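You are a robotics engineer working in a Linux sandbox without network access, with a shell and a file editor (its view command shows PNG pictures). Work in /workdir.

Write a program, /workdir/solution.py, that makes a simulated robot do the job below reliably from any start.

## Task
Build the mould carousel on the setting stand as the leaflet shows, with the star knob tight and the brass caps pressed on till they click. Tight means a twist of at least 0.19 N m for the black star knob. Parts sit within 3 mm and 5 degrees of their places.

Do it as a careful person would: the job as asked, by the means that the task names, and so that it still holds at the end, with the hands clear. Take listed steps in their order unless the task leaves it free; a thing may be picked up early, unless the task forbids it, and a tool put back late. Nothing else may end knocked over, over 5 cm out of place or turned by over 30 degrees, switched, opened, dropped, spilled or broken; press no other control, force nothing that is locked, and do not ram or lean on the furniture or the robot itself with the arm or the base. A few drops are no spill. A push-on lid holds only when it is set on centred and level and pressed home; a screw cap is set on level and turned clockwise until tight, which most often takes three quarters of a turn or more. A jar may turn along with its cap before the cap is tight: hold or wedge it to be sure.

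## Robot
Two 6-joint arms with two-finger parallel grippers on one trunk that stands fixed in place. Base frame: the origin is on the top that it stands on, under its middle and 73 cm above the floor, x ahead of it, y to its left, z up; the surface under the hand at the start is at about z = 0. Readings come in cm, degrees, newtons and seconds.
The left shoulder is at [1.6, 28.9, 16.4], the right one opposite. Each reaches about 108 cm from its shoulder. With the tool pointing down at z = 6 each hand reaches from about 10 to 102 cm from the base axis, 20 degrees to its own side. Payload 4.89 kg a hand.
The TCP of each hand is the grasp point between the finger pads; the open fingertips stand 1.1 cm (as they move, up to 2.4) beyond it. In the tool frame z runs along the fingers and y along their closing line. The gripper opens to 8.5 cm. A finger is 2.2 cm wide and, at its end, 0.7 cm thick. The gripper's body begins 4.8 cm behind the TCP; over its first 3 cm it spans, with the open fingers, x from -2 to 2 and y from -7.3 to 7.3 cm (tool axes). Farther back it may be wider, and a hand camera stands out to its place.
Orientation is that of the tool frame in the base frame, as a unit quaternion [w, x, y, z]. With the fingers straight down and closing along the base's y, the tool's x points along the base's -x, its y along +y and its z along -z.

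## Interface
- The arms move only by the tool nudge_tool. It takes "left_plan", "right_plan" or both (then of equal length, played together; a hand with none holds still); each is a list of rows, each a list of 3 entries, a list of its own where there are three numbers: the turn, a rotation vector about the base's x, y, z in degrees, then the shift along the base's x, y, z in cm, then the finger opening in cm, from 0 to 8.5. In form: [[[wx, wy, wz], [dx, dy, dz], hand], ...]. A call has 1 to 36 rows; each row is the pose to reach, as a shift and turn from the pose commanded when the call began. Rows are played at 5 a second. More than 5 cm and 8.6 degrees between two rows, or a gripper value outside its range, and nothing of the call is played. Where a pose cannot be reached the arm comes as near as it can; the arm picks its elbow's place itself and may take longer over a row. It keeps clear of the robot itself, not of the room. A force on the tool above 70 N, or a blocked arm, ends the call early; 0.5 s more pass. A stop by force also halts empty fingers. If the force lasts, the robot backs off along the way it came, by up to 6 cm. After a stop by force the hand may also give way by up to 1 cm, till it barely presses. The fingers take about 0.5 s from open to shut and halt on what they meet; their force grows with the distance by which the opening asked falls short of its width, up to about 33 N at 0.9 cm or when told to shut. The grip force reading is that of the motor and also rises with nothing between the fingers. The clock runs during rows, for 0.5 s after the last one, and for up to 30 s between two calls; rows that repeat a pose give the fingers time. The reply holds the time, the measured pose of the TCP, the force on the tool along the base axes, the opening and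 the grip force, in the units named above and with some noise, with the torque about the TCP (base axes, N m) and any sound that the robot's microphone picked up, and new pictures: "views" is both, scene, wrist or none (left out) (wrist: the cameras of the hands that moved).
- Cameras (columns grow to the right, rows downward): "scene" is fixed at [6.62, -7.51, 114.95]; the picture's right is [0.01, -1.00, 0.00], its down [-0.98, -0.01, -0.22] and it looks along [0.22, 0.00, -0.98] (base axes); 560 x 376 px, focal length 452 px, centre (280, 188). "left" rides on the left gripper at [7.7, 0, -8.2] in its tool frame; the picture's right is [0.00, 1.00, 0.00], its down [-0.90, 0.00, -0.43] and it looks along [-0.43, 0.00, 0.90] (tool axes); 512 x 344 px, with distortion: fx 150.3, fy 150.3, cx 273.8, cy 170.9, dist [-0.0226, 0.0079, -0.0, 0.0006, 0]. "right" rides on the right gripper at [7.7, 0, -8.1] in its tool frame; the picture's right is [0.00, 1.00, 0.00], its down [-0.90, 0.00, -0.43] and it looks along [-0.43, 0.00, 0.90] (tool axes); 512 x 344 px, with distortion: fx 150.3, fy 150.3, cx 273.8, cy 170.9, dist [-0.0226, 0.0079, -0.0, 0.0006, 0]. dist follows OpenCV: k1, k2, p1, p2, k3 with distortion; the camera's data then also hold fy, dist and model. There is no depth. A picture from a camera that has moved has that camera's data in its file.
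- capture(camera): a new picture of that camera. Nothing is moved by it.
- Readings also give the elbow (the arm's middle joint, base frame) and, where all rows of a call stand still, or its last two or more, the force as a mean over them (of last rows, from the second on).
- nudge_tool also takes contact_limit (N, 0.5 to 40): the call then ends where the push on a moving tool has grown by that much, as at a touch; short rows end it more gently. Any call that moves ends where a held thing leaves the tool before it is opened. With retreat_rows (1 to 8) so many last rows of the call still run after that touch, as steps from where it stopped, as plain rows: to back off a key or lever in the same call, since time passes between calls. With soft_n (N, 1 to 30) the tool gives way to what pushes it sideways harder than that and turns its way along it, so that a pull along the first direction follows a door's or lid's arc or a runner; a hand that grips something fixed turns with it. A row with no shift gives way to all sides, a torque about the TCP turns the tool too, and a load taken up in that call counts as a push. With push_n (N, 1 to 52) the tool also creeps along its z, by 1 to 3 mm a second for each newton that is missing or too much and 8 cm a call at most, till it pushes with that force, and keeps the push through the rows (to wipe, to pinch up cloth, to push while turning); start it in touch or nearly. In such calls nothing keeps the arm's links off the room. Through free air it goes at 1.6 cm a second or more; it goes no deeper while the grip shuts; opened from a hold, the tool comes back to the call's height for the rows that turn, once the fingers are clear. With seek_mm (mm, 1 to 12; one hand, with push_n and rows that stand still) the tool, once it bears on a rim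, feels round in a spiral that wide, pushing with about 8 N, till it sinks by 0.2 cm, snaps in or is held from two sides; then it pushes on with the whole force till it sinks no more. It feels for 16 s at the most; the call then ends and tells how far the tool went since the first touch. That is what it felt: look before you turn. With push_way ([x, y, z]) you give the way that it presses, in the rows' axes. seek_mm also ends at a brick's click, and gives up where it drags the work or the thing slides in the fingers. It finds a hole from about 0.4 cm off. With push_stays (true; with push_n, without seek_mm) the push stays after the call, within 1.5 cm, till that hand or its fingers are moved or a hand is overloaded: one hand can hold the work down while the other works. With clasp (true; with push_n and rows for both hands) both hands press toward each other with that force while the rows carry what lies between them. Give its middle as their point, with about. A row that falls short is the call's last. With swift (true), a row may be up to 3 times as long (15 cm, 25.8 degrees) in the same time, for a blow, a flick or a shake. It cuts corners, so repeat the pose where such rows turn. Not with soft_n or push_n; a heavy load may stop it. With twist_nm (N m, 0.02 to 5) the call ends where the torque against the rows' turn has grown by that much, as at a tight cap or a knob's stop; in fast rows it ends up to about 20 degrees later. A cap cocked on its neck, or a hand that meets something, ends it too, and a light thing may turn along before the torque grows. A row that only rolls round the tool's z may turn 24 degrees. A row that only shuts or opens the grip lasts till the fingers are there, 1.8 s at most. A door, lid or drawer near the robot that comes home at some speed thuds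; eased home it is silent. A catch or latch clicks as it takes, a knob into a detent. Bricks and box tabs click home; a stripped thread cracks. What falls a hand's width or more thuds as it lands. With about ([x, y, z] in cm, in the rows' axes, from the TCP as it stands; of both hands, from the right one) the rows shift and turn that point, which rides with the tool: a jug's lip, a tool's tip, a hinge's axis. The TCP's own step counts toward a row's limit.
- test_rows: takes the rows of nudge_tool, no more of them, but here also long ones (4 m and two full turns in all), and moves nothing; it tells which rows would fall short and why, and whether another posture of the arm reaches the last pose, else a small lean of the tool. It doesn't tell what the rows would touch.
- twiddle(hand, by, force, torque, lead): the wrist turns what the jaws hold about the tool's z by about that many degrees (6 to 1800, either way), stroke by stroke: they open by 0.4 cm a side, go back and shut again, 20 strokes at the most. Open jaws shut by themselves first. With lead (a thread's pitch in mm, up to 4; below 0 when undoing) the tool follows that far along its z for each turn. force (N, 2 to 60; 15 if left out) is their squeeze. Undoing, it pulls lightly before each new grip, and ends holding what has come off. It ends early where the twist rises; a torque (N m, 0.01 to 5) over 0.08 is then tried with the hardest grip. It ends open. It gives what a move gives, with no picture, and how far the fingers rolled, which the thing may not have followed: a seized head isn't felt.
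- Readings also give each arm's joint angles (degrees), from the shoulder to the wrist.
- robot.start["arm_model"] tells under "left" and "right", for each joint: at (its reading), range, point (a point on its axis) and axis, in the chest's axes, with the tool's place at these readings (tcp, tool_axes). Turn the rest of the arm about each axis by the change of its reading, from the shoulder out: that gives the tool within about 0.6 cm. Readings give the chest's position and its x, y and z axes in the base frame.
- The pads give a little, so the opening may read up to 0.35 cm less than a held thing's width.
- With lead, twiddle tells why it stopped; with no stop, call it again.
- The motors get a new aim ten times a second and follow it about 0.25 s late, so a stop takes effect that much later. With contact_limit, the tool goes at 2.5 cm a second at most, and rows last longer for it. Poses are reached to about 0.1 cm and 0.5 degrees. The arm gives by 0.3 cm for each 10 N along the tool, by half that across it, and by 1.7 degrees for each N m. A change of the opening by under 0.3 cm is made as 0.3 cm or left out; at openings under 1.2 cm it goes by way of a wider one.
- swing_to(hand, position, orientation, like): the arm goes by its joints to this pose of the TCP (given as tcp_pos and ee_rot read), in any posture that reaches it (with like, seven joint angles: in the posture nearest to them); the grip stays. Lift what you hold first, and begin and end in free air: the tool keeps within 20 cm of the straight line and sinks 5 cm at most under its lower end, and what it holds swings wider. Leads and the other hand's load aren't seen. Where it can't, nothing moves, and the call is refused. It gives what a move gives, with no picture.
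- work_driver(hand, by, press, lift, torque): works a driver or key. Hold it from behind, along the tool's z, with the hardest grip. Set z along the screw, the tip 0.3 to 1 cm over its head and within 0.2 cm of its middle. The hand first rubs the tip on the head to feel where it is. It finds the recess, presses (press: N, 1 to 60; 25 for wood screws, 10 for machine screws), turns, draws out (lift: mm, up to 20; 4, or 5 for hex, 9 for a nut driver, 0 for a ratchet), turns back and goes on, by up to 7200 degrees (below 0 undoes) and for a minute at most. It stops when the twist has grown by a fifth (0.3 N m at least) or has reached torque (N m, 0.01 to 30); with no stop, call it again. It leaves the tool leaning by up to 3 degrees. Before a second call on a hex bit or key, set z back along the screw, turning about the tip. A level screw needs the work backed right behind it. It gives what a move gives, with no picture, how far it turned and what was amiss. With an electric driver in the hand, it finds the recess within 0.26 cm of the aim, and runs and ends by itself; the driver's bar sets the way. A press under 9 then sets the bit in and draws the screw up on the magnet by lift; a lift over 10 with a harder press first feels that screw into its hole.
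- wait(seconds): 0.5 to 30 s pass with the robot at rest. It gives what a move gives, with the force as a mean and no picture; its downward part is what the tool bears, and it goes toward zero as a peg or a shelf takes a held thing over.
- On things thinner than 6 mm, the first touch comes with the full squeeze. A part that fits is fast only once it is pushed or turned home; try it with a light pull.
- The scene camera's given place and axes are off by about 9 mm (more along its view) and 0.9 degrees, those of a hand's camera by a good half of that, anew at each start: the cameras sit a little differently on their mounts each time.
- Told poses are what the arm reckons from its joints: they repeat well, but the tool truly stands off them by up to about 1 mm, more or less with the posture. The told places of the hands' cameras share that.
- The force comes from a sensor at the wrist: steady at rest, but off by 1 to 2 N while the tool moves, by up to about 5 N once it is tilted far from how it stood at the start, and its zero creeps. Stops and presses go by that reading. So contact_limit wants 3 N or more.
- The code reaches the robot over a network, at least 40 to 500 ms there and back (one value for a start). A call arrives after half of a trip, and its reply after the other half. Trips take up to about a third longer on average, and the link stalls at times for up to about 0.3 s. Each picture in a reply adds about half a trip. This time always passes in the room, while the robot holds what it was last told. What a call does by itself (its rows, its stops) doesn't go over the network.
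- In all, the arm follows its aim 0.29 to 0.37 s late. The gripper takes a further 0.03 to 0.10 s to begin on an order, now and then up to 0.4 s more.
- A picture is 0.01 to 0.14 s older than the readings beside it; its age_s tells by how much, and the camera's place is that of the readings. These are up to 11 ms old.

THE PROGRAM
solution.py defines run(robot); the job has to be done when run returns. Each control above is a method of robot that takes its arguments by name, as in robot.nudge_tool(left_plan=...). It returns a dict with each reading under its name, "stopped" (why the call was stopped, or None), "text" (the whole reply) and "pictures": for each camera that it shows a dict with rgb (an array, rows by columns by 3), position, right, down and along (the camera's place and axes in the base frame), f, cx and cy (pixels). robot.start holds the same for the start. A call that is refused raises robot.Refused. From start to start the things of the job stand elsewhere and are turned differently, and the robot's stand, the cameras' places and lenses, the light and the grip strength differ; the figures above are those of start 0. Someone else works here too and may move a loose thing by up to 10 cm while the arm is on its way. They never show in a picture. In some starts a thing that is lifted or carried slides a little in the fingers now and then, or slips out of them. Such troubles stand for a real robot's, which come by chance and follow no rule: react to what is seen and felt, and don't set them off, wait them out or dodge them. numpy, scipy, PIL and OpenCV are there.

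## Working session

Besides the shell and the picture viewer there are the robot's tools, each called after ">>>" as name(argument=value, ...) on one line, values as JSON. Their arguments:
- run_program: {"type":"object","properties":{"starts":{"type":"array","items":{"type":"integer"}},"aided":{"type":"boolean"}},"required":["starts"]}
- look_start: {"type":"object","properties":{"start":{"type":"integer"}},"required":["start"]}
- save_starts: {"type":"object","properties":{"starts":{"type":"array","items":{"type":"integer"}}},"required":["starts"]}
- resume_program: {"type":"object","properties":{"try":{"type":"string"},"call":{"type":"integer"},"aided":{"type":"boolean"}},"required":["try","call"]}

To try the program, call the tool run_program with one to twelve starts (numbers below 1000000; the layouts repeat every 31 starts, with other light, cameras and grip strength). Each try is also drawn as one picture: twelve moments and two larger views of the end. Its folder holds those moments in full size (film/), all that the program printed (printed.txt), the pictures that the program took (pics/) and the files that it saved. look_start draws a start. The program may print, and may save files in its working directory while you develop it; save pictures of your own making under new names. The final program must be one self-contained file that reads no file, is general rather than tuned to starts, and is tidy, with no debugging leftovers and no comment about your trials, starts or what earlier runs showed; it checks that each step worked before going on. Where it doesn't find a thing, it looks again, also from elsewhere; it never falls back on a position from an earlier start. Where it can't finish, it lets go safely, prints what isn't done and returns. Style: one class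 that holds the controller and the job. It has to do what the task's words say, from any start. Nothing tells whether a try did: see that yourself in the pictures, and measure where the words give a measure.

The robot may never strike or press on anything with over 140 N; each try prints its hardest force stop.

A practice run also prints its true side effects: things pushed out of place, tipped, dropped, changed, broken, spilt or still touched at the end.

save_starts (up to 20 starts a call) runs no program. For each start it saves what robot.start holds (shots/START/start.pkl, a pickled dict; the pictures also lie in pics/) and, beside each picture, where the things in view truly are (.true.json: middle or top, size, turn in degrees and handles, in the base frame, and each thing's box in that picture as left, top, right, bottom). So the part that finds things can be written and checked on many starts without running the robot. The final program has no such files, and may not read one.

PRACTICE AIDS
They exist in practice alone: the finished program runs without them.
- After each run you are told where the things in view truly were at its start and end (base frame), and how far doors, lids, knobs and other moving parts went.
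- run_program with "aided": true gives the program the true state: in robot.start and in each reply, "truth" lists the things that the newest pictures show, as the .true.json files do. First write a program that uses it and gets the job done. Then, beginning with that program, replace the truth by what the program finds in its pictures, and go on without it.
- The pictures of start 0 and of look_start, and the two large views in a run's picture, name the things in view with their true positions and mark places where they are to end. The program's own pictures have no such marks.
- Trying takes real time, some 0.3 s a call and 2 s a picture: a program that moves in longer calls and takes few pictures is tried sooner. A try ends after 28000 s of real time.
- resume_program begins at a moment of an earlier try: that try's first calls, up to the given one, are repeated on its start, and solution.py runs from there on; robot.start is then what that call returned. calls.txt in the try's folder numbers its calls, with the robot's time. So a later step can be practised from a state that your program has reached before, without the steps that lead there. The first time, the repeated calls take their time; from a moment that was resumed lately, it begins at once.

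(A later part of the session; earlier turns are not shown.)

```bash
cd /workdir && cat src/f_see.py
```

```text
    # ------------------------------------------------------------------ outlines

    @classmethod
    @cache
    def outline(cls, kind):
        """Points, tangents (anticlockwise from above) and roles of a thing's edges, in its own frame."""
        def loop(radius, z, role, count, centre=np.zeros(3), dip=0.0):
            angles = np.arange(count) * 360 / count + np.array([[0], [0.01]])
            radii = radius - dip * (1 - np.cos(np.radians(6 * angles))) / 2
            here, onward = centre + z * UP + radii[..., None] * cls.heading(angles)
            return here, onward - here, np.full(count, role)

        def polygon(corners, role, count):
            shares = np.linspace(0.04, 0.96, count)[:, None]
            sides = list(zip(corners, np.roll(corners, -1, 0)))
            return (np.vstack([a + shares * (b - a) for a, b in sides]),
                    np.repeat([b - a for a, b in sides], count, 0), np.full(4 * count, role))

        part = PARTS.get(kind)
        if kind == "leaflet":
            slope = np.radians(LEAFLET_SLOPE)
            rise = LEAFLET_LENGTH * np.array([np.cos(slope), 0, np.sin(slope)])
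            half = np.array([0, LEAFLET_WIDTH / 2, 0])
            loops = [polygon(np.array([half, -half, rise - half, rise + half]), MARK, 30)]
        elif kind == "stand":
            corners = part.foot * cls.heading(np.arange(45, 360, 90.0))
            loops = [polygon(corners + part.height * UP, TOP_EDGE, 14), polygon(corners, BOTTOM_EDGE, 7),
                     loop(DISC_RADIUS, DISC_TOP, MARK, 48)]
        elif kind == "plate":
            loops = [loop(part.top, part.height, TOP_EDGE, 72), loop(part.foot, 0, BOTTOM_EDGE, 24),
                     loop(0.95, HUB_HEIGHT, MARK, 16)]
            loops += [loop(0.33, part.height, MARK, 16, INDEX_CIRCLE * cls.heading(a)) for a in FIFTHS + 36]
        elif kind == "knob":
            loops = [loop(part.top, KNOB_RIM, TOP_EDGE, 72, dip=KNOB_DIP),
                     loop(part.foot, KNOB_UNDERSIDE, BOTTOM_EDGE, 72, dip=KNOB_DIP),
                     loop(KNOB_HUB, 0, UNDER_MARK, 24), loop(STUD_RADIUS, 0, UNDER_MARK, 12)]
        else:
            loops = [loop(part.top, CAP_RIM if kind == "cap" else part.height, TOP_EDGE, 48),
                     loop(part.foot - 0.06, 0.08, BOTTOM_EDGE, 32), loop(part.bore or PIN_RADIUS, 0, UNDER_MARK, 12)]
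            if part.bore:
                loops.append(loop(part.bore, part.height, MARK, 24 if part.bore > 0.5 else 12))
        points, tangents, roles = (np.concatenate(column) for column in zip(*loops))
        return points, tangents / np.linalg.norm(tangents, axis=1, keepdims=True), roles

    def flanks(self, foot, radius, flare, heights, eye):
        """Points and tangents of the two lines that bound an upright cone or rod, as seen from eye."""
        x, y, z = eye - foot
        cosine = (radius - flare * z) / max(np.hypot(x, y), 1e-6)
        sides = [-1, 1] if abs(cosine) < 1 else []
        angles = np.arctan2(y, x) + np.repeat(sides, len(heights)) * np.arccos(np.clip(cosine, -1, 1))
        outward = self.heading(np.degrees(angles))
        tangents = UP - flare * outward
        return foot + radius * outward + np.tile(heights, len(sides))[:, None] * tangents, tangents

    def visible_edges(self, kind, eye):
        """Points, tangents, roles and silhouette flags of the edges that face an eye, in the thing's own frame."""
        if kind == "carousel":
            pieces = [self.visible_edges("plate", eye)]
            for thing in self.fitted:
                if thing.pin is not None:
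                    offset = (PIN_CIRCLE * self.heading(FIFTHS[thing.pin])
                              + (PARTS[thing.kind].seat - PARTS["plate"].seat) * UP)
                    points, *rest = self.visible_edges(thing.kind, eye - offset)
                    pieces.append((points + offset, *rest))
            return [np.concatenate(column) for column in zip(*pieces)]
        part = PARTS.get(kind)
        flare = (part.foot - part.top) / part.height if kind == "cup" else 0.0
        points, tangents, roles = self.outline(kind)
        side = ((np.cross(tangents, UP) + flare * UP) * (eye - points)).sum(1) > 0
        face = (eye[2] > points[:, 2]) == np.isin(roles, (TOP_EDGE, MARK))
        rim = np.isin(roles, (TOP_EDGE, BOTTOM_EDGE))
        shown = face | (side & rim) | (kind == "leaflet")
        pieces = [(points[shown], tangents[shown], roles[shown], (rim & (face != side))[shown])]
        rods = []
        if kind == "plate":
            rods = [(foot, PIN_RADIUS, np.arange(0.8, 5, 0.6)) for foot in PIN_CIRCLE * self.heading(FIFTHS)]
        elif kind in ("sleeve", "cup", "cap"):
            rods = [(np.zeros(3), part.foot, np.arange(0.25, part.height - 0.2, 0.3))]
        for foot, radius, heights in rods:
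            points, tangents = self.flanks(foot, radius, flare, heights, eye)
            pieces.append((points, tangents, np.full(len(points), FLANK), np.full(len(points), kind != "plate")))
        return [np.concatenate(column) for column in zip(*pieces)]

    def trace(self, picture, kind, place, axes):
        """The edges that a picture can show of a thing at this pose: own points, pixels, outward normals."""
        own, tangents, roles, silhouette = self.visible_edges(kind, (self.camera_pose(picture)[0] - place) @ axes)
        points = place + own @ axes.T
        pixels = self.project(picture, points)
        along = self.project(picture, points + 0.01 * tangents @ axes.T) - pixels
        normals = along[:, ::-1] * [-1, 1] / (np.linalg.norm(along, axis=1, keepdims=True) + 1e-9)
        normals *= np.sign((normals * (pixels - self.project(picture, points.mean(0)))).sum(1, keepdims=True))
        shown = self.sample(picture.clear, pixels) > 0.5
        return SimpleNamespace(own=own[shown], pixels=pixels[shown], normals=normals[shown],
                               silhouette=silhouette[shown], roles=roles[shown], share=shown.mean())

    def edge_strength(self, picture, pixels, normals, reach=0.7):
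        """How sharply the colour changes across these edge points, from 0 to 1."""
        inner, outer = (self.sample(picture.tone, pixels + side * reach * normals) for side in (-1, 1))
        step = np.linalg.norm(inner - outer, axis=-1)
        return step / (step + 2.0)

    def fit(self, pictures, kind, place, axes, moves):
        """The pose near the given one whose outline lies best on the pictures' edges.

        Each row of moves is a shift and a turn: the largest change that is tried in that way.
        """
        moves = np.array(moves, float)
        ticks = {1: 21, 2: 11, 3: 9, 4: 7}[len(moves)]
        grid = np.stack(np.meshgrid(*[np.linspace(-1, 1, ticks)] * len(moves)), -1).reshape(-1, len(moves))
        for _ in range(9):
            changes = grid @ moves
            places, frames = place + changes[:, :3], self.turn(changes[:, 3:]) @ axes
            score, widest = -1e-6 * np.abs(grid).sum(1), 0.0
            for picture in pictures:
                edges = self.trace(picture, kind, place, axes)
                if len(edges.own) < 8:
                    continue
                pixels = self.project(picture, places[:, None] + edges.own @ frames.transpose(0, 2, 1))
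                across = np.abs(((pixels - edges.pixels) * edges.normals).sum(-1))
                stride = np.median(across.max(0)) / (ticks - 1)
                score += self.edge_strength(picture, pixels, edges.normals, np.clip(stride, 0.7, 6)).sum(1)
                widest = max(widest, stride)
            place, axes = places[score.argmax()], frames[score.argmax()]
            if widest < 0.04:
                break
            moves *= 2.8 / (ticks - 1)
        return place, axes

    def fit_resting(self, pictures, kind, place, yaw, span, swing=0.0, tilt=0):
        """Place and yaw of a thing at this tilt, searched within span and swing."""
        axes = self.frame(yaw, tilt)
        lever = PARTS[kind].height / 2 * axes[:, 2] if tilt else np.zeros(3)
        moves = [[span, 0, 0, 0, 0, 0], [0, span, 0, 0, 0, 0]]
        if swing:
            moves.append([*np.cross(lever, np.radians(swing) * UP), 0, 0, swing])
        place, axes = self.fit(pictures, kind, place, axes, moves)
        return place, self.yaw_of(axes)

    @staticmethod
    def coloured(picture, kind):
        low_green, high_green, low_blue, high_blue = PARTS[kind].colour
        return ((picture.green > low_green) & (picture.green < high_green)
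                & (picture.blue > low_blue) & (picture.blue < high_blue))

    def face(self, thing):
        """Points on a thing's top face, or within its body when it has fallen."""
        part = PARTS[thing.kind]
        own = (part.height * (0.7 if thing.tilt else 1) * UP
               + (part.top + part.bore) / 2 * self.heading(np.arange(0, 360, 20.0)))
        return thing.place + own @ self.frame(thing.yaw, thing.tilt).T

    def looks_like(self, picture, thing, expected, lost=False):
        """Whether the picture shows this thing; an expected one may be hemmed in, and so may a lost one by the stand."""
        kind, part, place, axes = thing.kind, PARTS[thing.kind], thing.place, self.frame(thing.yaw, thing.tilt)
        by_stand = (expected or lost) and np.hypot(*(place - self.stand.place)[:2]) < PARTS["plate"].foot + 1.5
        edges = self.trace(picture, kind, place, axes)
        if edges.share < (0.6 if expected else 0.8):
            return False
        pixels, normals = edges.pixels[edges.silhouette], edges.normals[edges.silhouette]
        colour = self.coloured(picture, kind)
        band = max(2.8, 0.3 * picture.focal[0] / np.linalg.norm(place - self.camera_pose(picture)[0]))
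        face, around = self.project(picture, self.face(thing)), pixels + band * normals
        if not (self.sample(colour, face).mean() > (0.5 if expected else 0.7)
                and self.sample(colour, pixels - 1.5 * normals).mean() > (0.35 if expected else 0.5)
                and (by_stand or self.sample(picture.table, around).mean() > (0.25 if expected else 0.55))
                and self.sample(colour, around).mean() < (0.6 if expected else 0.3)
                and np.median(self.edge_strength(picture, pixels, normals)) > 0.17):
            return False
        bright = picture.tone.mean(2)
        shade = np.log(np.median(self.sample(bright, pixels - 1.5 * normals))
                       / np.median(self.sample(bright, pixels + 2 * band * normals)))
        if thing.tilt:
            return kind != "knob" or shade < -0.08
        middle = self.project(picture, place + part.height * UP + 0.1 * self.heading(FIFTHS))
        hole = np.log(np.median(self.sample(bright, face)) / self.sample(bright, middle).mean())
        if kind == "knob":
            lobed = self.match(picture, kind, place, axes, TOP_EDGE) - self.match(
                picture, kind, place, self.frame(thing.yaw + 30), TOP_EDGE)
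            return shade < -0.08 and hole < 0.08 and lobed > 0.075
        if part.bore:
            dark = hole > 0.04 or kind == "collar" or self.sample(colour, middle).mean() < 0.6
            return dark and self.match(picture, kind, place, axes, MARK) > 0.2
        return {"plate": shade > 0.05, "stand": shade < 0.05}.get(kind, True)

    def likeness(self, pictures, thing):
        """How well a thing's whole outline, and the table just outside it, agree with the pictures."""
        total = 0.0
        for picture in pictures:
            edges = self.trace(picture, thing.kind, thing.place, self.frame(thing.yaw, thing.tilt))
            if edges.silhouette.any():
                pixels, normals = edges.pixels[edges.silhouette], edges.normals[edges.silhouette]
                outside, inside = (self.sample(picture.table, pixels + side * normals).mean() for side in (2, -2))
                total += self.edge_strength(picture, edges.pixels, edges.normals).mean() + 0.3 * (outside - inside)
        return total

    def match(self, picture, kind, place, axes, role):
        """The mean strength of the picture's edges under these edges of a thing."""
        edges = self.trace(picture, kind, place, axes)
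        strength = self.edge_strength(picture, edges.pixels, edges.normals)[edges.roles == role]
        return strength.mean() if len(strength) else 0.0

    def spot(self, picture, kinds, lost=()):
        """The things of these kinds that the picture shows; lost kinds may have fallen over or lie on the plate."""
        lens = self.camera_pose(picture)[0]
        reach = min(1.2 * lens[2] + 10, 50)
        found = []

        def worth_a_look(kind, spot):
            return (np.linalg.norm(spot[:2] - lens[:2]) < reach - 4 and not self.hidden(picture, spot, kind)
                    and all(one.kind != kind or np.linalg.norm(self.middle(one) - spot) > 2 for one in found))

        for kind in kinds:
            for thing in self.loose:
                if thing.kind == kind and thing.votes > 1 and worth_a_look(kind, self.middle(thing)):
                    seen = self.settle([picture], kind, self.middle(thing), thing.tilt, [thing.yaw])
                    if self.looks_like(picture, seen, np.linalg.norm(seen.place - thing.place) < 0.6):
                        found.append(seen)
            spots = self.patches(picture, kind, 0.0, reach)
            if kind in lost:
                spots = self.by_the_stand(picture, kind, spots, reach)
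            for spot in spots:
                if worth_a_look(kind, spot):
                    fits = [self.settle([picture], kind, spot, tilt)
                            for tilt in [0, *(FALLEN.get(kind, ()) if kind in lost else ())]]
                    fits = [seen for seen in fits if self.looks_like(picture, seen, False, kind in lost)]
                    found += sorted(fits, key=lambda seen: -self.likeness([picture], seen))[:1]
        for seen in found:
            seen.picture, seen.distance = picture, np.linalg.norm(seen.place - lens)
        return found

    def patches(self, picture, kind, level, reach):
        """The spots at this level over which the picture shows a patch of this part's colour and size."""
        part, lens, cell = PARTS[kind], self.camera_pose(picture)[0], 0.25
        xs = np.arange(max(lens[0] - reach, -8), min(lens[0] + reach, self.back_wall + 3), cell)
        ys = np.arange(max(lens[1] - reach, self.side_wall - 3), lens[1] + reach, cell)
        ground = np.stack(np.broadcast_arrays(xs[:, None], ys, level), -1)
        colour = self.sample(self.coloured(picture, kind) & picture.clear,
                             self.project(picture, ground + 0.65 * part.height * UP))
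        radius = part.top + 0.7 if kind == "stand" else (part.foot + part.top) / 2
        half = int((radius + 1.2) / cell)
        away = cell * np.hypot(*np.mgrid[-half:half + 1, -half:half + 1])
        body = (away < 0.9 * radius) & (away > max(part.bore if part.height < 2 else 0, radius - 2.5))
        around = (away > radius + 0.4) & (away < radius + 1.2)
        response = cv2.filter2D(colour, -1, body / body.sum() - around / around.sum(), borderType=cv2.BORDER_CONSTANT)
        return ground[(response == ndimage.maximum_filter(response, 15)) & (response > 0.4)]

    def by_the_stand(self, picture, kind, spots, reach):
        """Adds the patches on the stand's foot and on the fitted plate to those on the table."""
        part, raised = PARTS[kind], self.patches(picture, kind, PARTS["stand"].height, reach)
        spots = np.vstack([spots[self.foot_distance(spots) > 0], raised[self.foot_distance(raised) <= 0]])
        if any(thing.kind == "plate" for thing in self.fitted):
            raised = self.patches(picture, kind, PARTS["ring"].seat, reach)
            spots = np.vstack([spots, raised[np.hypot(*(raised - self.stand.place).T[:2]) < PARTS["plate"].foot]])
        return spots[np.all([self.post_distance(spots + 0.6 * part.height * UP, *post) > 0.3 * min(part.foot, part.height)
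                             for post in self.posts(self.loose)], 0)]

    def settle(self, pictures, kind, spot, tilt=0, yaws=range(0, 360, 40)):
        """The thing of this kind and tilt that fits the pictures best, with its middle about over spot."""
        lying, fits = 0 < tilt < 180, []
        for yaw in yaws if lying else [0.0]:
            place = self.foot_for(kind, spot, yaw, tilt)
            span = 0.5 + 0.15 * PARTS[kind].height + 0.6 * (kind == "stand")
            swing = 22 if lying else {"knob": 30, "stand": 45}.get(kind, 0)
            if kind == "plate":
                place = self.fit_resting(pictures, kind, place, yaw, 1.5)[0]
                yaw = self.yaw_of(self.fit(pictures, kind, place, np.eye(3), [[0, 0, 0, 0, 0, 36]])[1])
                span, swing = 0.2, 3
            place, yaw = self.fit_resting(pictures, kind, place, yaw, span, swing, tilt)
            fits.append(SimpleNamespace(kind=kind, place=place, yaw=yaw, tilt=tilt))
        return max(fits, key=lambda seen: self.likeness(pictures, seen)) if lying else fits[0]

    def hidden(self, picture, place, kind):
        """Whether the leaflet or the carousel is between the camera and this place."""
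        lens = self.camera_pose(picture)[0]
        sight = np.linspace(place + PARTS[kind].height * UP, lens, 100)
        if self.leaflet is not None and (self.room_distance(sight) < 0).any():
            return True
        if self.stand is None:
            return False
        return any((self.post_distance(sight, *post) < 0).any() for post in self.posts(self.loose) if post[2] > 1)
```

```bash
cd /workdir && cat src/g_world.py
```

```text
    # ------------------------------------------------------------------ what stands where

    @staticmethod
    def group(sightings, within):
        """Sorts sightings into lists that each show one thing, the nearest sighting first."""
        groups = []
        for sighting in sorted(sightings, key=lambda one: one.distance):
            for group in groups:
                if group[0].kind == sighting.kind and np.linalg.norm(group[0].place - sighting.place) < within:
                    group.append(sighting)
                    break
            else:
                groups.append([sighting])
        return groups

    def calibrate(self, hand, sightings):
        """Finds how a camera sits on its mount, from the same parts seen in many of its pictures."""
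        sightings = [one for one in sightings if one.picture.camera == hand]
        for within in (2.6, 1.2, 0.6):
            for one in sightings:
                one.pixel = self.project(one.picture, one.place + PARTS[one.kind].height * UP)
            groups = [group for group in self.group(sightings, within)
                      if len(group) > 1 and PARTS[group[0].kind].bore]
            heights = [PARTS[group[0].kind].height for group in groups]

            def misfit(values):
                tops = np.column_stack([values[6:].reshape(-1, 2), heights])
                return np.concatenate([0.3 * values[:6]] + [
                    self.project(one.picture, top, values[:6]) - one.pixel
                    for group, top in zip(groups, tops) for one in group])

            first = np.concatenate([self.mount[hand]] + [group[0].place[:2] for group in groups])
            self.mount[hand] = least_squares(misfit, first, loss="cauchy", f_scale=within / 3, max_nfev=20).x[:6]
            for one in sightings:
                place = self.back_project(one.picture, one.pixel, PARTS[one.kind].height)[0] * [1, 1, 0]
                one.place = self.fit_resting([one.picture], one.kind, place, one.yaw, 0.25)[0]

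    def find_leaflet(self, pictures):
        """Place and yaw of the leaflet that leans behind the stand, or None."""
        slope = np.radians(LEAFLET_SLOPE)
        rise = np.array([np.cos(slope), 0, np.sin(slope)])
        half = LEAFLET_WIDTH / 2
        rim = np.array([[0, y, 0] for y in np.linspace(-half + 1, half - 1, 12)]
                       + [length * rise + [0, y, 0] for y in (-half, half) for length in np.arange(2, 24, 4)])
        inward = np.array([rise] * 12 + [[0, 1, 0]] * 6 + [[0, -1, 0]] * 6)
        x, y, yaw = (v.ravel() for v in np.meshgrid(
            np.arange(6, 30, 1.0), np.arange(-16, 17, 1.0), np.arange(-15, 16, 3.0)))
        places, frames = self.stand.place + np.column_stack([x, y, 0 * x]), self.turn(yaw[:, None] * UP)
        score = 0.0
        for picture in pictures:
            paper = ~picture.table & picture.clear & (picture.tone.mean(2) > np.median(picture.tone))
            inner, outer = (self.project(picture, places[:, None] + (rim + side * inward) @ frames.transpose(0, 2, 1))
                            for side in (1.0, -1.0))
            score += (self.sample(paper, inner) * self.sample(picture.table, outer)).sum(1)
        if score.max() < 20:
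            return None
        place, yaw = self.fit_resting(pictures, "leaflet", places[score.argmax()], yaw[score.argmax()], 1.0, 3.0)
        return SimpleNamespace(place=place, yaw=yaw)

    def carve(self, picture):
        """Strikes out the space through which the picture shows the bare table."""
        points = self.unseen_origin + np.argwhere(self.unseen)
        rays = points - self.camera_pose(picture)[0]
        lengths = np.linalg.norm(rays, axis=1)
        bare = ndimage.binary_closing(picture.table, np.ones((2, 2))) & picture.clear
        gap = self.sample(ndimage.distance_transform_edt(bare), self.project(picture, points))
        self.unseen[self.unseen] = (gap < 1 + 0.55 * picture.focal[0] / lengths) | (rays[:, 2] > -0.35 * lengths)

    def map_clutter(self):
        """Whatever may stand on the table and is neither a part nor the stand, the leaflet or the robot."""
        ground = self.unseen_origin + np.insert(np.indices(self.unseen.shape[:2]), 2, 0, 0).transpose(1, 2, 0)
        known = [(*SHOULDER[:2] * MIRROR[hand][:2], 15) for hand in HANDS] + [(0, 0, 11)]
        known += [(*self.middle(thing)[:2], self.extent(thing)[0] + 1.8) for thing in self.loose + [self.stand]]
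        self.unseen[self.room_distance(ground) < 2.5] = False
        for x, y, radius in known:
            self.unseen[np.hypot(ground[..., 0] - x, ground[..., 1] - y) < radius] = False
        self.unseen = np.logical_and.accumulate(self.unseen, axis=2)
        self.clutter = cKDTree(np.vstack([self.unseen_origin + np.argwhere(self.unseen), -99 * UP]))

    def posts(self, ignore=()):
        """Upright cylinders (x, y, radius, bottom, top) that cover the parts and the stand above its foot."""
        x, y, _ = self.stand.place
        posts = [(x, y, DISC_RADIUS, 0, DISC_TOP), (x, y, SPINDLE_RADIUS, 0, SPINDLE_TOP), (x, y, STUD_RADIUS, 0, STUD_TOP),
                 (*(self.stand.place + INDEX_CIRCLE * self.heading(self.stand.index))[:2], 0.25, 0, INDEX_TOP)]
        for thing in self.loose + self.fitted:
            if any(thing is other for other in ignore):
                continue
            x, y, bottom = self.middle(thing)
            radius, height = self.extent(thing)
            if thing.kind == "cup" and not thing.tilt:
                posts.append((x, y, (radius + PARTS["cup"].top) / 2, bottom, bottom + height))
                height /= 2
            posts.append((x, y, radius, bottom, bottom + height))
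            if thing.kind == "plate":
                posts.append((x, y, HUB_RADIUS, bottom, bottom + HUB_HEIGHT))
                posts += [(*pin[:2], PIN_RADIUS, bottom, bottom + PIN_HEIGHT)
                          for pin in thing.place + PIN_CIRCLE * self.heading(thing.yaw + FIFTHS)]
        return posts

    def by_plate(self, thing):
        """Whether a loose part is on or under the fitted plate."""
        away = np.hypot(*(self.middle(thing) - self.stand.place)[:2])
        return len(self.fitted) > 1 and away < PARTS["plate"].foot + self.extent(thing)[0]

    def overhung(self, thing):
        return self.by_plate(thing) and self.middle(thing)[2] < PARTS["plate"].seat

    def notice(self, picture, lost=()):
        """Brings the list of loose parts up to date with a picture; gives the parts that it shows."""
        shown = []
        kinds = [kind for kind in COUNTS if sum(thing.kind == kind for thing in self.fitted) < COUNTS[kind]]
        for seen in self.spot(picture, kinds, lost):
            near = [thing for thing in self.loose if thing.kind == seen.kind
                    and np.linalg.norm(self.middle(thing) - self.middle(seen)) < 1.6 * PARTS[thing.kind].foot]
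            thing = near[0] if near else SimpleNamespace(kind=seen.kind, votes=0, tilt=None)
            if not near:
                self.loose.append(thing)
            if thing.tilt != seen.tilt:
                thing.tilt, thing.distance, thing.doubtful = seen.tilt, np.inf, True
            if (seen.distance < max(thing.distance, 22)
                    or np.linalg.norm(thing.place - seen.place) > 0.025 * seen.distance):
                thing.place, thing.yaw, thing.distance = seen.place, seen.yaw, seen.distance
            thing.votes = max(thing.votes, 0) + (2 if seen.distance < 27 else 1)
            shown.append(thing)
        self.loose = [thing for thing in self.loose
                      if any(thing is other for other in shown) or not self.gone(picture, thing)]
        self.map_clutter()
        return shown

    def gone(self, picture, thing):
        """Whether the picture shows bare table where this part was."""
        return self.sample(picture.table & picture.clear, self.project(picture, self.face(thing))).mean() > 0.6

    def find_index_pin(self, pictures):
        """The direction from the spindle to the red pin, which stands square to the stand's foot."""
        angles = self.stand.yaw + np.arange(0, 360, 45.0)
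        points = (self.stand.place + INDEX_CIRCLE * self.heading(angles)[:, None]
                  + np.linspace(DISC_TOP + 0.4, INDEX_TOP - 0.2, 5)[:, None] * UP)
        redness = sum(self.sample(-(picture.green + picture.blue / 2) * picture.clear,
                                  self.project(picture, points)).mean(1) for picture in pictures)
        return angles[redness.argmax()]

    def gather(self, sightings):
        """Takes the stand and the loose parts from the sightings of many pictures."""
        things = [SimpleNamespace(kind=group[0].kind, place=np.median([one.place for one in group[:5]], 0),
                                  yaw=group[0].yaw, tilt=0, distance=group[0].distance, votes=len(group),
                                  doubtful=len(group) < 3)
                  for group in self.group(sightings, 1.5)]
        things.sort(key=lambda thing: -thing.votes)
        self.loose = []
        for thing in things:
            if thing.kind == "stand":
                self.stand = self.stand or SimpleNamespace(**vars(thing), index=0.0)
            elif self.missing(thing.kind) > 0:
                if all(np.linalg.norm(thing.place - other.place) > 2.2 for other in self.loose):
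                    self.loose.append(thing)

    def missing(self, kind):
        return COUNTS[kind] - sum(thing.kind == kind and thing.votes > 0 for thing in self.loose + self.fitted)

    def survey(self):
        """Looks over the whole table from above, then at the stand from close by with each hand."""
        pictures = [self.prepare(hand, self.robot.start["pictures"][hand]) for hand in HANDS]
        self.find_walls(pictures)
        for hand, x, from_wall, yaw in SURVEY_VIEWS:
            y = self.side_wall + from_wall if from_wall else SHOULDER[1] + 14
            pictures.append(self.go_and_look(hand, [x, y], yaw, UNSURVEYED_HEIGHT + 5))
        pictures = [picture for picture in pictures if picture]
        sightings = [one for picture in pictures[2:] for one in self.spot(picture, PARTS)]
        for hand in HANDS:
            self.calibrate(hand, sightings)
        self.gather(sightings)
        if self.stand is None:
            raise Setback("the setting stand was not found")
        self.find_walls(pictures)
        self.leaflet = self.find_leaflet(pictures[2:])
        self.unseen_origin = np.array([-2, self.side_wall + 1, 0.6])
        self.unseen = np.ones((int(self.back_wall + 2), int(90 - self.side_wall), int(UNSURVEYED_HEIGHT)), bool)
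        for picture in pictures:
            self.carve(picture)
        self.map_clutter()
        close = {}
        for hand in HANDS:
            close[hand] = self.circle(hand, self.stand.place, STUD_TOP + 6)
            sightings += [one for picture in close[hand] for one in self.spot(picture, COUNTS)]
            self.calibrate(hand, sightings)
        self.gather(sightings)
        for hand in HANDS:
            self.spindle[hand], self.stand.yaw = self.fit_resting(
                close[hand], "stand", self.stand.place, self.stand.yaw, 0.6, 3.0)
        self.stand.place = np.mean(list(self.spindle.values()), 0)
        self.stand.index = self.find_index_pin(close["left"] + close["right"])

    def circle(self, hand, spot, height):
        """Pictures of a spot from three sides, so that the camera's errors cancel."""
        pictures = [self.go_and_look(hand, spot, yaw, height) for yaw in (-120, 0, 120)]
        return [picture for picture in pictures if picture]

    def looker(self, spot):
        """The hand that is best placed to look at a spot."""
        return min(HANDS, key=lambda hand: 12 * self.parked(hand)
                   + abs(np.linalg.norm(spot[:2] - (SHOULDER * MIRROR[hand])[:2]) - 55))

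    def examine(self, thing):
        """Finds from three sides whether a part is there, and whether it stands, lies or is upside down."""
        kind, spot = thing.kind, self.middle(thing)
        pictures = self.circle(self.looker(spot), spot, spot[2] + PARTS[kind].hold + self.rise(kind) + 5)
        pictures = [picture for picture in pictures if not self.hidden(picture, spot, kind)]
        fits = [self.settle(pictures, kind, spot, tilt) for tilt in [0, *FALLEN.get(kind, ())]]
        best = max(fits, key=lambda seen: self.likeness(pictures, seen))
        agreeing = sum(self.looks_like(picture, best, True) for picture in pictures)
        vars(thing).update(vars(best), distance=20.0, doubtful=False, votes=4 * (2 * agreeing >= max(len(pictures), 1)))
        self.note("examined", kind, thing.place, thing.yaw, thing.tilt, agreeing, len(pictures), np.array([self.likeness(pictures, seen) for seen in fits]))

    def settle_doubts(self):
        """Examines the doubtful parts, as long as some of their kind are not accounted for."""
        for thing in sorted(self.loose, key=lambda one: -one.votes):
            if thing.doubtful and COUNTS[thing.kind] > sum(
                    one.kind == thing.kind and one.votes > 0 and not one.doubtful for one in self.loose + self.fitted):
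                if self.overhung(thing):
                    thing.doubtful = False
                else:
                    self.examine(thing)
        sure = [thing for thing in self.loose if thing.votes > 0 and not thing.doubtful]
        self.loose = sure + [thing for thing in self.loose if not self.by_plate(thing) and all(
            np.linalg.norm(self.middle(thing) - self.middle(one)) > self.extent(one)[0] + 1 for one in sure)]

    def search(self, kind, near):
        """Looks for a part of this kind round a place, under the plate and all over the table, till one more is known."""
        missing = self.missing(kind)
        xs, ys = np.arange(8, self.back_wall, 24), np.arange(self.side_wall + 12, self.stand.place[1] + 55, 24)
        spots = np.stack(np.meshgrid(xs, ys), -1).reshape(-1, 2)
        views = [(spot, self.random.uniform(0, 360), 21) for spot in spots]
        views += [(self.stand.place[:2] + 19 * self.heading(angle)[:2], angle + self.random.choice([-115, 115]), 10)
                  for angle in np.arange(0, 360, 60) + self.random.uniform(0, 60)]
        views.sort(key=lambda view: np.linalg.norm(view[0] - near[:2]))
        first = self.random.uniform(0, 120)
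        for spot, yaw, height in [(near[:2], first + turn, 21) for turn in (0, 120, 240)] + views:
            picture = self.go_and_look(self.looker(spot), spot, yaw, height)
            if picture:
                self.carve(picture)
                self.notice(picture, [kind])
            missing = max(missing, self.missing(kind))
            if self.missing(kind) < missing:
                return
```

```bash
cd /workdir && cat src/h_pick.py
```

```text
    # ------------------------------------------------------------------ taking and carrying

    def load_spheres(self, hand):
        """Spheres in the tool frame that cover what the hand holds, or None."""
        if self.held is None or self.held.hand != hand:
            return None
        part = PARTS[self.held.thing.kind]
        size = min(max(part.height / 2, 0.7), 1.2)
        rim = (part.foot - 0.7 * size) * self.heading(np.linspace(0, 360, int(4 * part.foot) + 1)[1:])
        centres = np.vstack([rim + z * UP for z in np.arange(0.6 * size, part.height + 0.1, 1.4 * size)])
        if self.held.thing.kind == "plate":
            centres = np.vstack([centres, 0.45 * rim + 0.4 * UP]
                                + [PIN_CIRCLE * self.heading(FIFTHS) + z * UP for z in (2.5, 4.5, 6.5)])
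        return np.column_stack([self.held.offset + centres @ self.held.axes.T, np.full(len(centres), size)])

    def grip_point(self, kind, axes):
        """Where a part's foot lies in the tool frame when it is taken standing, with these tool axes."""
        part, lean = PARTS[kind], axes[..., 2, 0]
        along = -FINGER_HALF_WIDTH * np.clip(1.5 * lean, -0.8, 0.8)
        drop = part.hold + np.abs(lean) * (FINGER_HALF_WIDTH - np.abs(along))
        tip = np.stack([along, 0 * along, self.fingertip(part.width) + 0 * along], -1)
        onward = np.cross(axes[..., :, 1], UP) * np.sign(lean)[..., None]
        deeper = 0.3 * min(part.height, 3) * lean[..., None] ** 2 * np.einsum("...ij,...i->...j", axes, onward)
        return tip - drop[..., None] * axes[..., 2, :] + deeper

    def turning_grip(self, kind, tilts, pitches):
        """Where a fallen part's foot lies in the tool frame, for fingers that clear the table at both tilts."""
        angles = np.radians(np.stack(pitches, -1))
        ups = np.stack([np.sin(angles), -np.cos(angles)], -1)
        heights = (ups[..., 1] * self.fingertip(PARTS[kind].width) - FINGER_HALF_WIDTH * np.abs(ups[..., 0])
                   + [np.subtract(*self.posture(kind, tilt)) for tilt in tilts])
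        return np.insert(np.linalg.solve(ups, heights[..., None])[..., 0], 1, 0.0, axis=-1)

    @staticmethod
    def rise(kind):
        """How far over its grip the hand looks at a part."""
        return (PIN_HEIGHT if kind == "plate" else PARTS[kind].height) - PARTS[kind].hold + 3.5

    def rate(self, hand, tcp, axes, opening, shifts, ignore):
        """The cost of rows of poses from which the hand has to get to all these shifts; inf where it can't."""
        joints = self.joints_for(hand, tcp, axes)
        spare = np.where(np.isfinite(joints).all(1), 1.2, -1.0)
        for shift in shifts:
            free = spare > 0
            shifted = self.joints_for(hand, (tcp + shift)[free], axes[free])
            spare[free] = np.minimum(spare[free], self.clearance(hand, shifted, opening, ignore))
        stretch = np.maximum(0.6 - joints[:, 2], 0)
        return np.where(spare > 0, 3 * (1.2 - spare) + 0.3 * np.abs(joints[:, 5]) + 4 * stretch, np.inf)

    def failures_like(self, tcp, axes):
        """For rows of poses, how often the hand has had a setback at about this pose."""
        return sum((np.linalg.norm(tcp - failed_tcp, axis=1) < 3) & (np.abs(axes - failed_axes).max((1, 2)) < 0.5)
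                   for failed_tcp, failed_axes in self.failed_poses)

    def best_grip(self, hand, thing, leaning, liked=None, finely=False):
        """The best way for this hand to take a part, and the tilt and the tool's pitch at which to put it down.

        A fallen part is taken so that a change of pitch stands it up, or lays it down if it is upside down.
        """
        kind, tilt = thing.kind, thing.tilt
        period = 180 if 0 < tilt < 180 else {"plate": 36, "knob": 60}.get(kind, 2.5 if finely else 15)
        turns, pitches = (v.ravel() for v in np.meshgrid(
            np.arange(0, 360, period), TURNING_PITCHES if tilt or finely else PITCHES if leaning else [0]))
        axes = self.tool(thing.yaw + turns, pitches)
        yaws, after, goal, feet = thing.yaw + 0 * turns, pitches, 0, thing.place
        if tilt:
            goal = min(FALLEN[kind]) if tilt == 180 else 0
            backward = pitches > TURNING_PITCHES.mean() if tilt == 180 or kind == "sleeve" else turns == 0
            yaws = thing.yaw + turns + np.where(backward, 0, 180)
            after = pitches + np.where(backward, goal - tilt, tilt - goal)
            offsets = self.turning_grip(kind, (tilt, goal), (pitches, after))
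            feet = self.foot_for(kind, self.middle(thing), yaws, tilt)
        else:
            offsets = self.grip_point(kind, axes)
        turnable = (np.abs(after - TURNING_PITCHES.mean()) <= np.ptp(TURNING_PITCHES) / 2) | (not tilt)
        tcp = feet - np.einsum("nij,nj->ni", axes, offsets)
        cost = self.rate(hand, tcp, axes, PARTS[kind].width + 2 * FINGER_GAP,
                         np.linspace(0.2 * UP, self.rise(kind) * UP, 4), [thing])
        if self.overhung(thing):
            cost += np.inf
        cost += np.abs(pitches + after - 2 * TURNING_PITCHES.mean() * bool(tilt)) / 24 + 6 * ~turnable
        cost += 9 * self.failures_like(tcp, axes)
        if liked is not None:
            cost -= 1.5 * (np.abs(axes - liked).max((1, 2)) < 0.1)
        best = cost.argmin()
        if np.isinf(cost[best]) and leaning and not finely:
            return self.best_grip(hand, thing, leaning, liked, True)
        return SimpleNamespace(cost=cost[best], tcp=tcp[best], axes=axes[best], yaw=yaws[best], offset=offsets[best],
                               tilt=goal if turnable[best] else tilt, pitch=(after if turnable[best] else pitches)[best])

    def take(self, hand, thing, leaning):
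        """Looks at a part from close above, takes it and lifts it."""
        kind, width, lift, liked = thing.kind, PARTS[thing.kind].width, self.rise(thing.kind) * UP, None
        for _ in range(4):
            grip = self.best_grip(hand, thing, leaning, liked)
            if np.isinf(grip.cost):
                raise Setback(f"no room to take the {kind}")
            tcp, axes = self.pose(hand)
            if liked is not None and np.linalg.norm(grip.tcp + lift - tcp) < 1.2 and np.abs(grip.axes - axes).max() < 0.1:
                break
            self.opening[hand] = width + 2 * FINGER_GAP
            self.last_seen, self.trying = thing.place, (grip.tcp, grip.axes)
            self.travel(hand, grip.tcp + lift, grip.axes)
            if not any(thing is shown for shown in self.notice(self.take_picture(hand))) or thing.doubtful:
                thing.votes -= 4
                raise Setback(f"the {kind} is not where it was seen")
            liked = grip.axes
        else:
            raise Setback(f"the {kind} does not keep its place")
        self.go(hand, grip.tcp + lift, grip.axes, 0.1)
        if self.lower(hand, self.pose(hand)[0][2] - grip.tcp[2]):
            self.slide(hand, lift)
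            thing.votes -= 2
            raise Setback(f"the fingers met something on the way to the {kind}")
        self.set_fingers(hand, width - 1.3)
        if not self.gripping(hand, kind):
            self.set_fingers(hand, width + 2 * FINGER_GAP)
            self.slide(hand, lift)
            thing.votes -= 2
            raise Setback(f"the fingers did not close on the {kind}")
        picture = self.take_picture(hand)
        tcp, axes = self.pose(hand)
        place = np.append((tcp + axes @ grip.offset)[:2], thing.place[2])
        swing = 4.0 if kind in ("plate", "knob") and not thing.tilt else 0.0
        place, yaw = self.fit_resting([picture], kind, place, grip.yaw, 0.25, swing, thing.tilt)
        seen = axes.T @ (place - tcp)
        self.held = SimpleNamespace(hand=hand, thing=thing, offset=seen * [1, 0, 1], aside=seen[1], tilt=grip.tilt,
                                    pitch=grip.pitch, axes=axes.T @ self.frame(yaw, thing.tilt), seating=None)
        self.loose, self.trying = [other for other in self.loose if other is not thing], None
        if self.slide(hand, lift, step=2.0)["stopped"] or not self.gripping(hand, kind):
            raise Setback(f"the {kind} did not come up with the hand")

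    def gripping(self, hand, kind):
        return -0.6 < self.readings[hand + "_gripper_width"] - PARTS[kind].width < 0.65

    def foot(self):
        """Where the held part's foot is."""
        tcp, axes = self.pose(self.held.hand)
        return tcp + axes @ self.held.offset

    def let_go(self, lift):
        """Opens the fingers and rises; gives the part, at the place where it was left."""
        hand, thing = self.held.hand, self.held.thing
        thing.place, thing.yaw = self.foot(), self.yaw_of(self.pose(hand)[1] @ self.held.axes)
        self.held = None
        self.set_fingers(hand, PARTS[thing.kind].width + 1.2)
        self.slide(hand, lift * UP, step=2.5)
        return thing

    def free_spots(self, kind, near):
        """Places on the table with room round them for a part and a hand, the nearest and roomiest first."""
        xs, ys = np.arange(14, self.back_wall - 10, 3.0), np.arange(self.side_wall + 12, 50, 3.0)
        spots = np.stack(np.broadcast_arrays(xs[:, None], ys, 0.0), -1).reshape(-1, 3)
        room = np.minimum(self.things_distance(spots + 0.3 * UP), self.room_distance(spots) - 4) - PARTS[kind].foot
        headroom = np.minimum(self.things_distance(spots + 12 * UP), self.room_distance(spots + 12 * UP))
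        free = (room > 1.5) & (np.linalg.norm(spots - self.stand.place, axis=1) > CLEAR_RADIUS + 3)
        cost = np.linalg.norm(spots - near, axis=1) - 6 * np.minimum(room, 5) - 5 * np.minimum(headroom, 11)
        return spots[free][np.argsort(cost[free])]

    def set_aside(self, taker):
        """Puts the held part on the table, as upright as the grip allows, where this hand can take it well."""
        hand, kind, tilt = self.held.hand, self.held.thing.kind, self.held.tilt
        lift, rest = self.rise(kind), self.posture(kind, tilt)[0]
        axes = self.tool(np.arange(0, 360, 20.0), self.held.pitch)
        for spot in self.free_spots(kind, self.foot() * [1, 1, 0])[:150]:
            tcp = spot + rest * UP - axes @ self.held.offset
            cost = self.rate(hand, tcp, axes, PARTS[kind].width + 1.2, (0.5 * UP, lift * UP), ())
            there = SimpleNamespace(kind=kind, place=spot + rest * UP, tilt=tilt,
                                    yaw=self.yaw_of(axes[cost.argmin()] @ self.held.axes))
            if cost.min() < 4 and self.best_grip(taker, there, False).cost < 2:
                break
        else:
            raise Setback(f"no free spot for the {kind}")
        self.travel(hand, tcp[cost.argmin()] + lift * UP, axes[cost.argmin()])
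        self.lower(hand, self.foot()[2] - rest + 0.1)
        if not self.gripping(hand, kind):
            raise Setback(f"the {kind} has left the fingers")
        thing = self.let_go(lift)
        thing.place[2], thing.distance, thing.doubtful, thing.tilt = rest, np.inf, bool(thing.tilt), tilt
        self.loose.append(thing)

    def huddle(self, thing):
        """A loose part and those that all but touch it."""
        return [other for other in self.loose if np.linalg.norm(self.middle(other) - self.middle(thing))
                < self.extent(thing)[0] + self.extent(other)[0] + 1.5]

    def best_shove(self, hand, thing):
        """The best way for this hand's shut fingers to push a part to a place with more room."""
        middle, radius, touching = self.middle(thing), self.extent(thing)[0], self.huddle(thing)
        yaws, pitches, turns, lengths = (v.ravel() for v in np.meshgrid(
            np.arange(0, 360, 15), (-40, -20, 0, 20, 40, 55, 65, 72), (0, 70, 90, 110, 180, 250, 270, 290), (5, 9)))
        axes, ways = self.tool(yaws, pitches), self.heading(yaws + turns)
        along, lean = axes[:, :, 2], np.abs(axes[:, 2, :1])
        tips = middle - (radius + 1.7) * ways + 0.8 * along * [1, 1, 0] + (0.25 + FINGER_HALF_WIDTH * lean) * UP
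        tcp, sweep, back = tips - self.fingertip(0) * along, (lengths[:, None] + 1) * ways, -7 * along
        track = middle + 0.4 * UP + np.linspace(0 * ways, lengths[:, None] * ways, 6)
        gaps = np.minimum(self.things_distance(track, touching), self.room_distance(track))
        ends = track[[0, -1]] * [1, 1, 0]
        before, room = np.min([*(self.things_distance(ends + z * UP, touching) for z in (0.4, 5.3, 12)),
                               self.room_distance(ends) - 4,
                               np.linalg.norm(ends - SHOULDER * MIRROR[hand] * [1, 1, 0], axis=2) - 18], 0)
        cost = (2 * np.maximum(8 - room, 0) + np.abs(pitches) / 40 + 1.5 * (turns % 180 == 0) + 0.2 * lengths
                + 9 * self.failures_like(tcp, axes))
        cost[(gaps.min(0) < min(gaps[0, 0], PARTS[thing.kind].foot) - 0.4) | (room < before + 1)] = np.inf
        coming = [share * back for share in (0, 0.33, 0.67, 1)]
        going = [share * sweep + out * back for share in (0.33, 0.67, 1) for out in (0, 0.5, 1)]
        for shifts, ignore in ((coming, ()), (going, touching)):
            left = np.isfinite(cost)
            cost[left] += self.rate(hand, tcp[left], axes[left], 0.0, [shift[left] for shift in shifts], ignore) / 2
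        best = cost.argmin()
        return SimpleNamespace(cost=cost[best], hand=hand, thing=thing, tcp=tcp[best], axes=axes[best],
                               sweep=sweep[best], back=back[best])

    def shove(self, thing):
        """Pushes a part out of a place where it cannot be taken, and looks where it has got to."""
        huddle = [one for one in self.huddle(thing) if one.kind != "plate" or one is thing]
        plan = min((self.best_shove(hand, one) for one in huddle for hand in HANDS),
                   key=lambda one: one.cost + 6 * (one.thing is not thing))
        self.note("shove", thing.kind, self.middle(thing), plan.cost, plan.hand, self.middle(plan.thing), plan.sweep, plan.back)
        if np.isinf(plan.cost):
            thing.votes -= 4
            raise Setback(f"no room to take the {thing.kind}")
        self.failed_poses.append((plan.tcp, plan.axes))
        self.opening[plan.hand] = 0.0
        self.travel(plan.hand, plan.tcp + plan.back, plan.axes)
        self.go(plan.hand, plan.tcp + plan.back, plan.axes, 0.1)
        if not self.slide(plan.hand, -plan.back, step=0.4, contact_limit=6)["stopped"]:
            self.slide(plan.hand, plan.sweep, step=0.3, contact_limit=10)
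        self.slide(plan.hand, plan.back - 0.05 * plan.sweep, step=1.5)
        self.loose = [other for other in self.loose if not any(other is one for one in huddle)]
        self.opening[plan.hand] = 8.5
        self.search(thing.kind, self.middle(thing) + plan.sweep)
```

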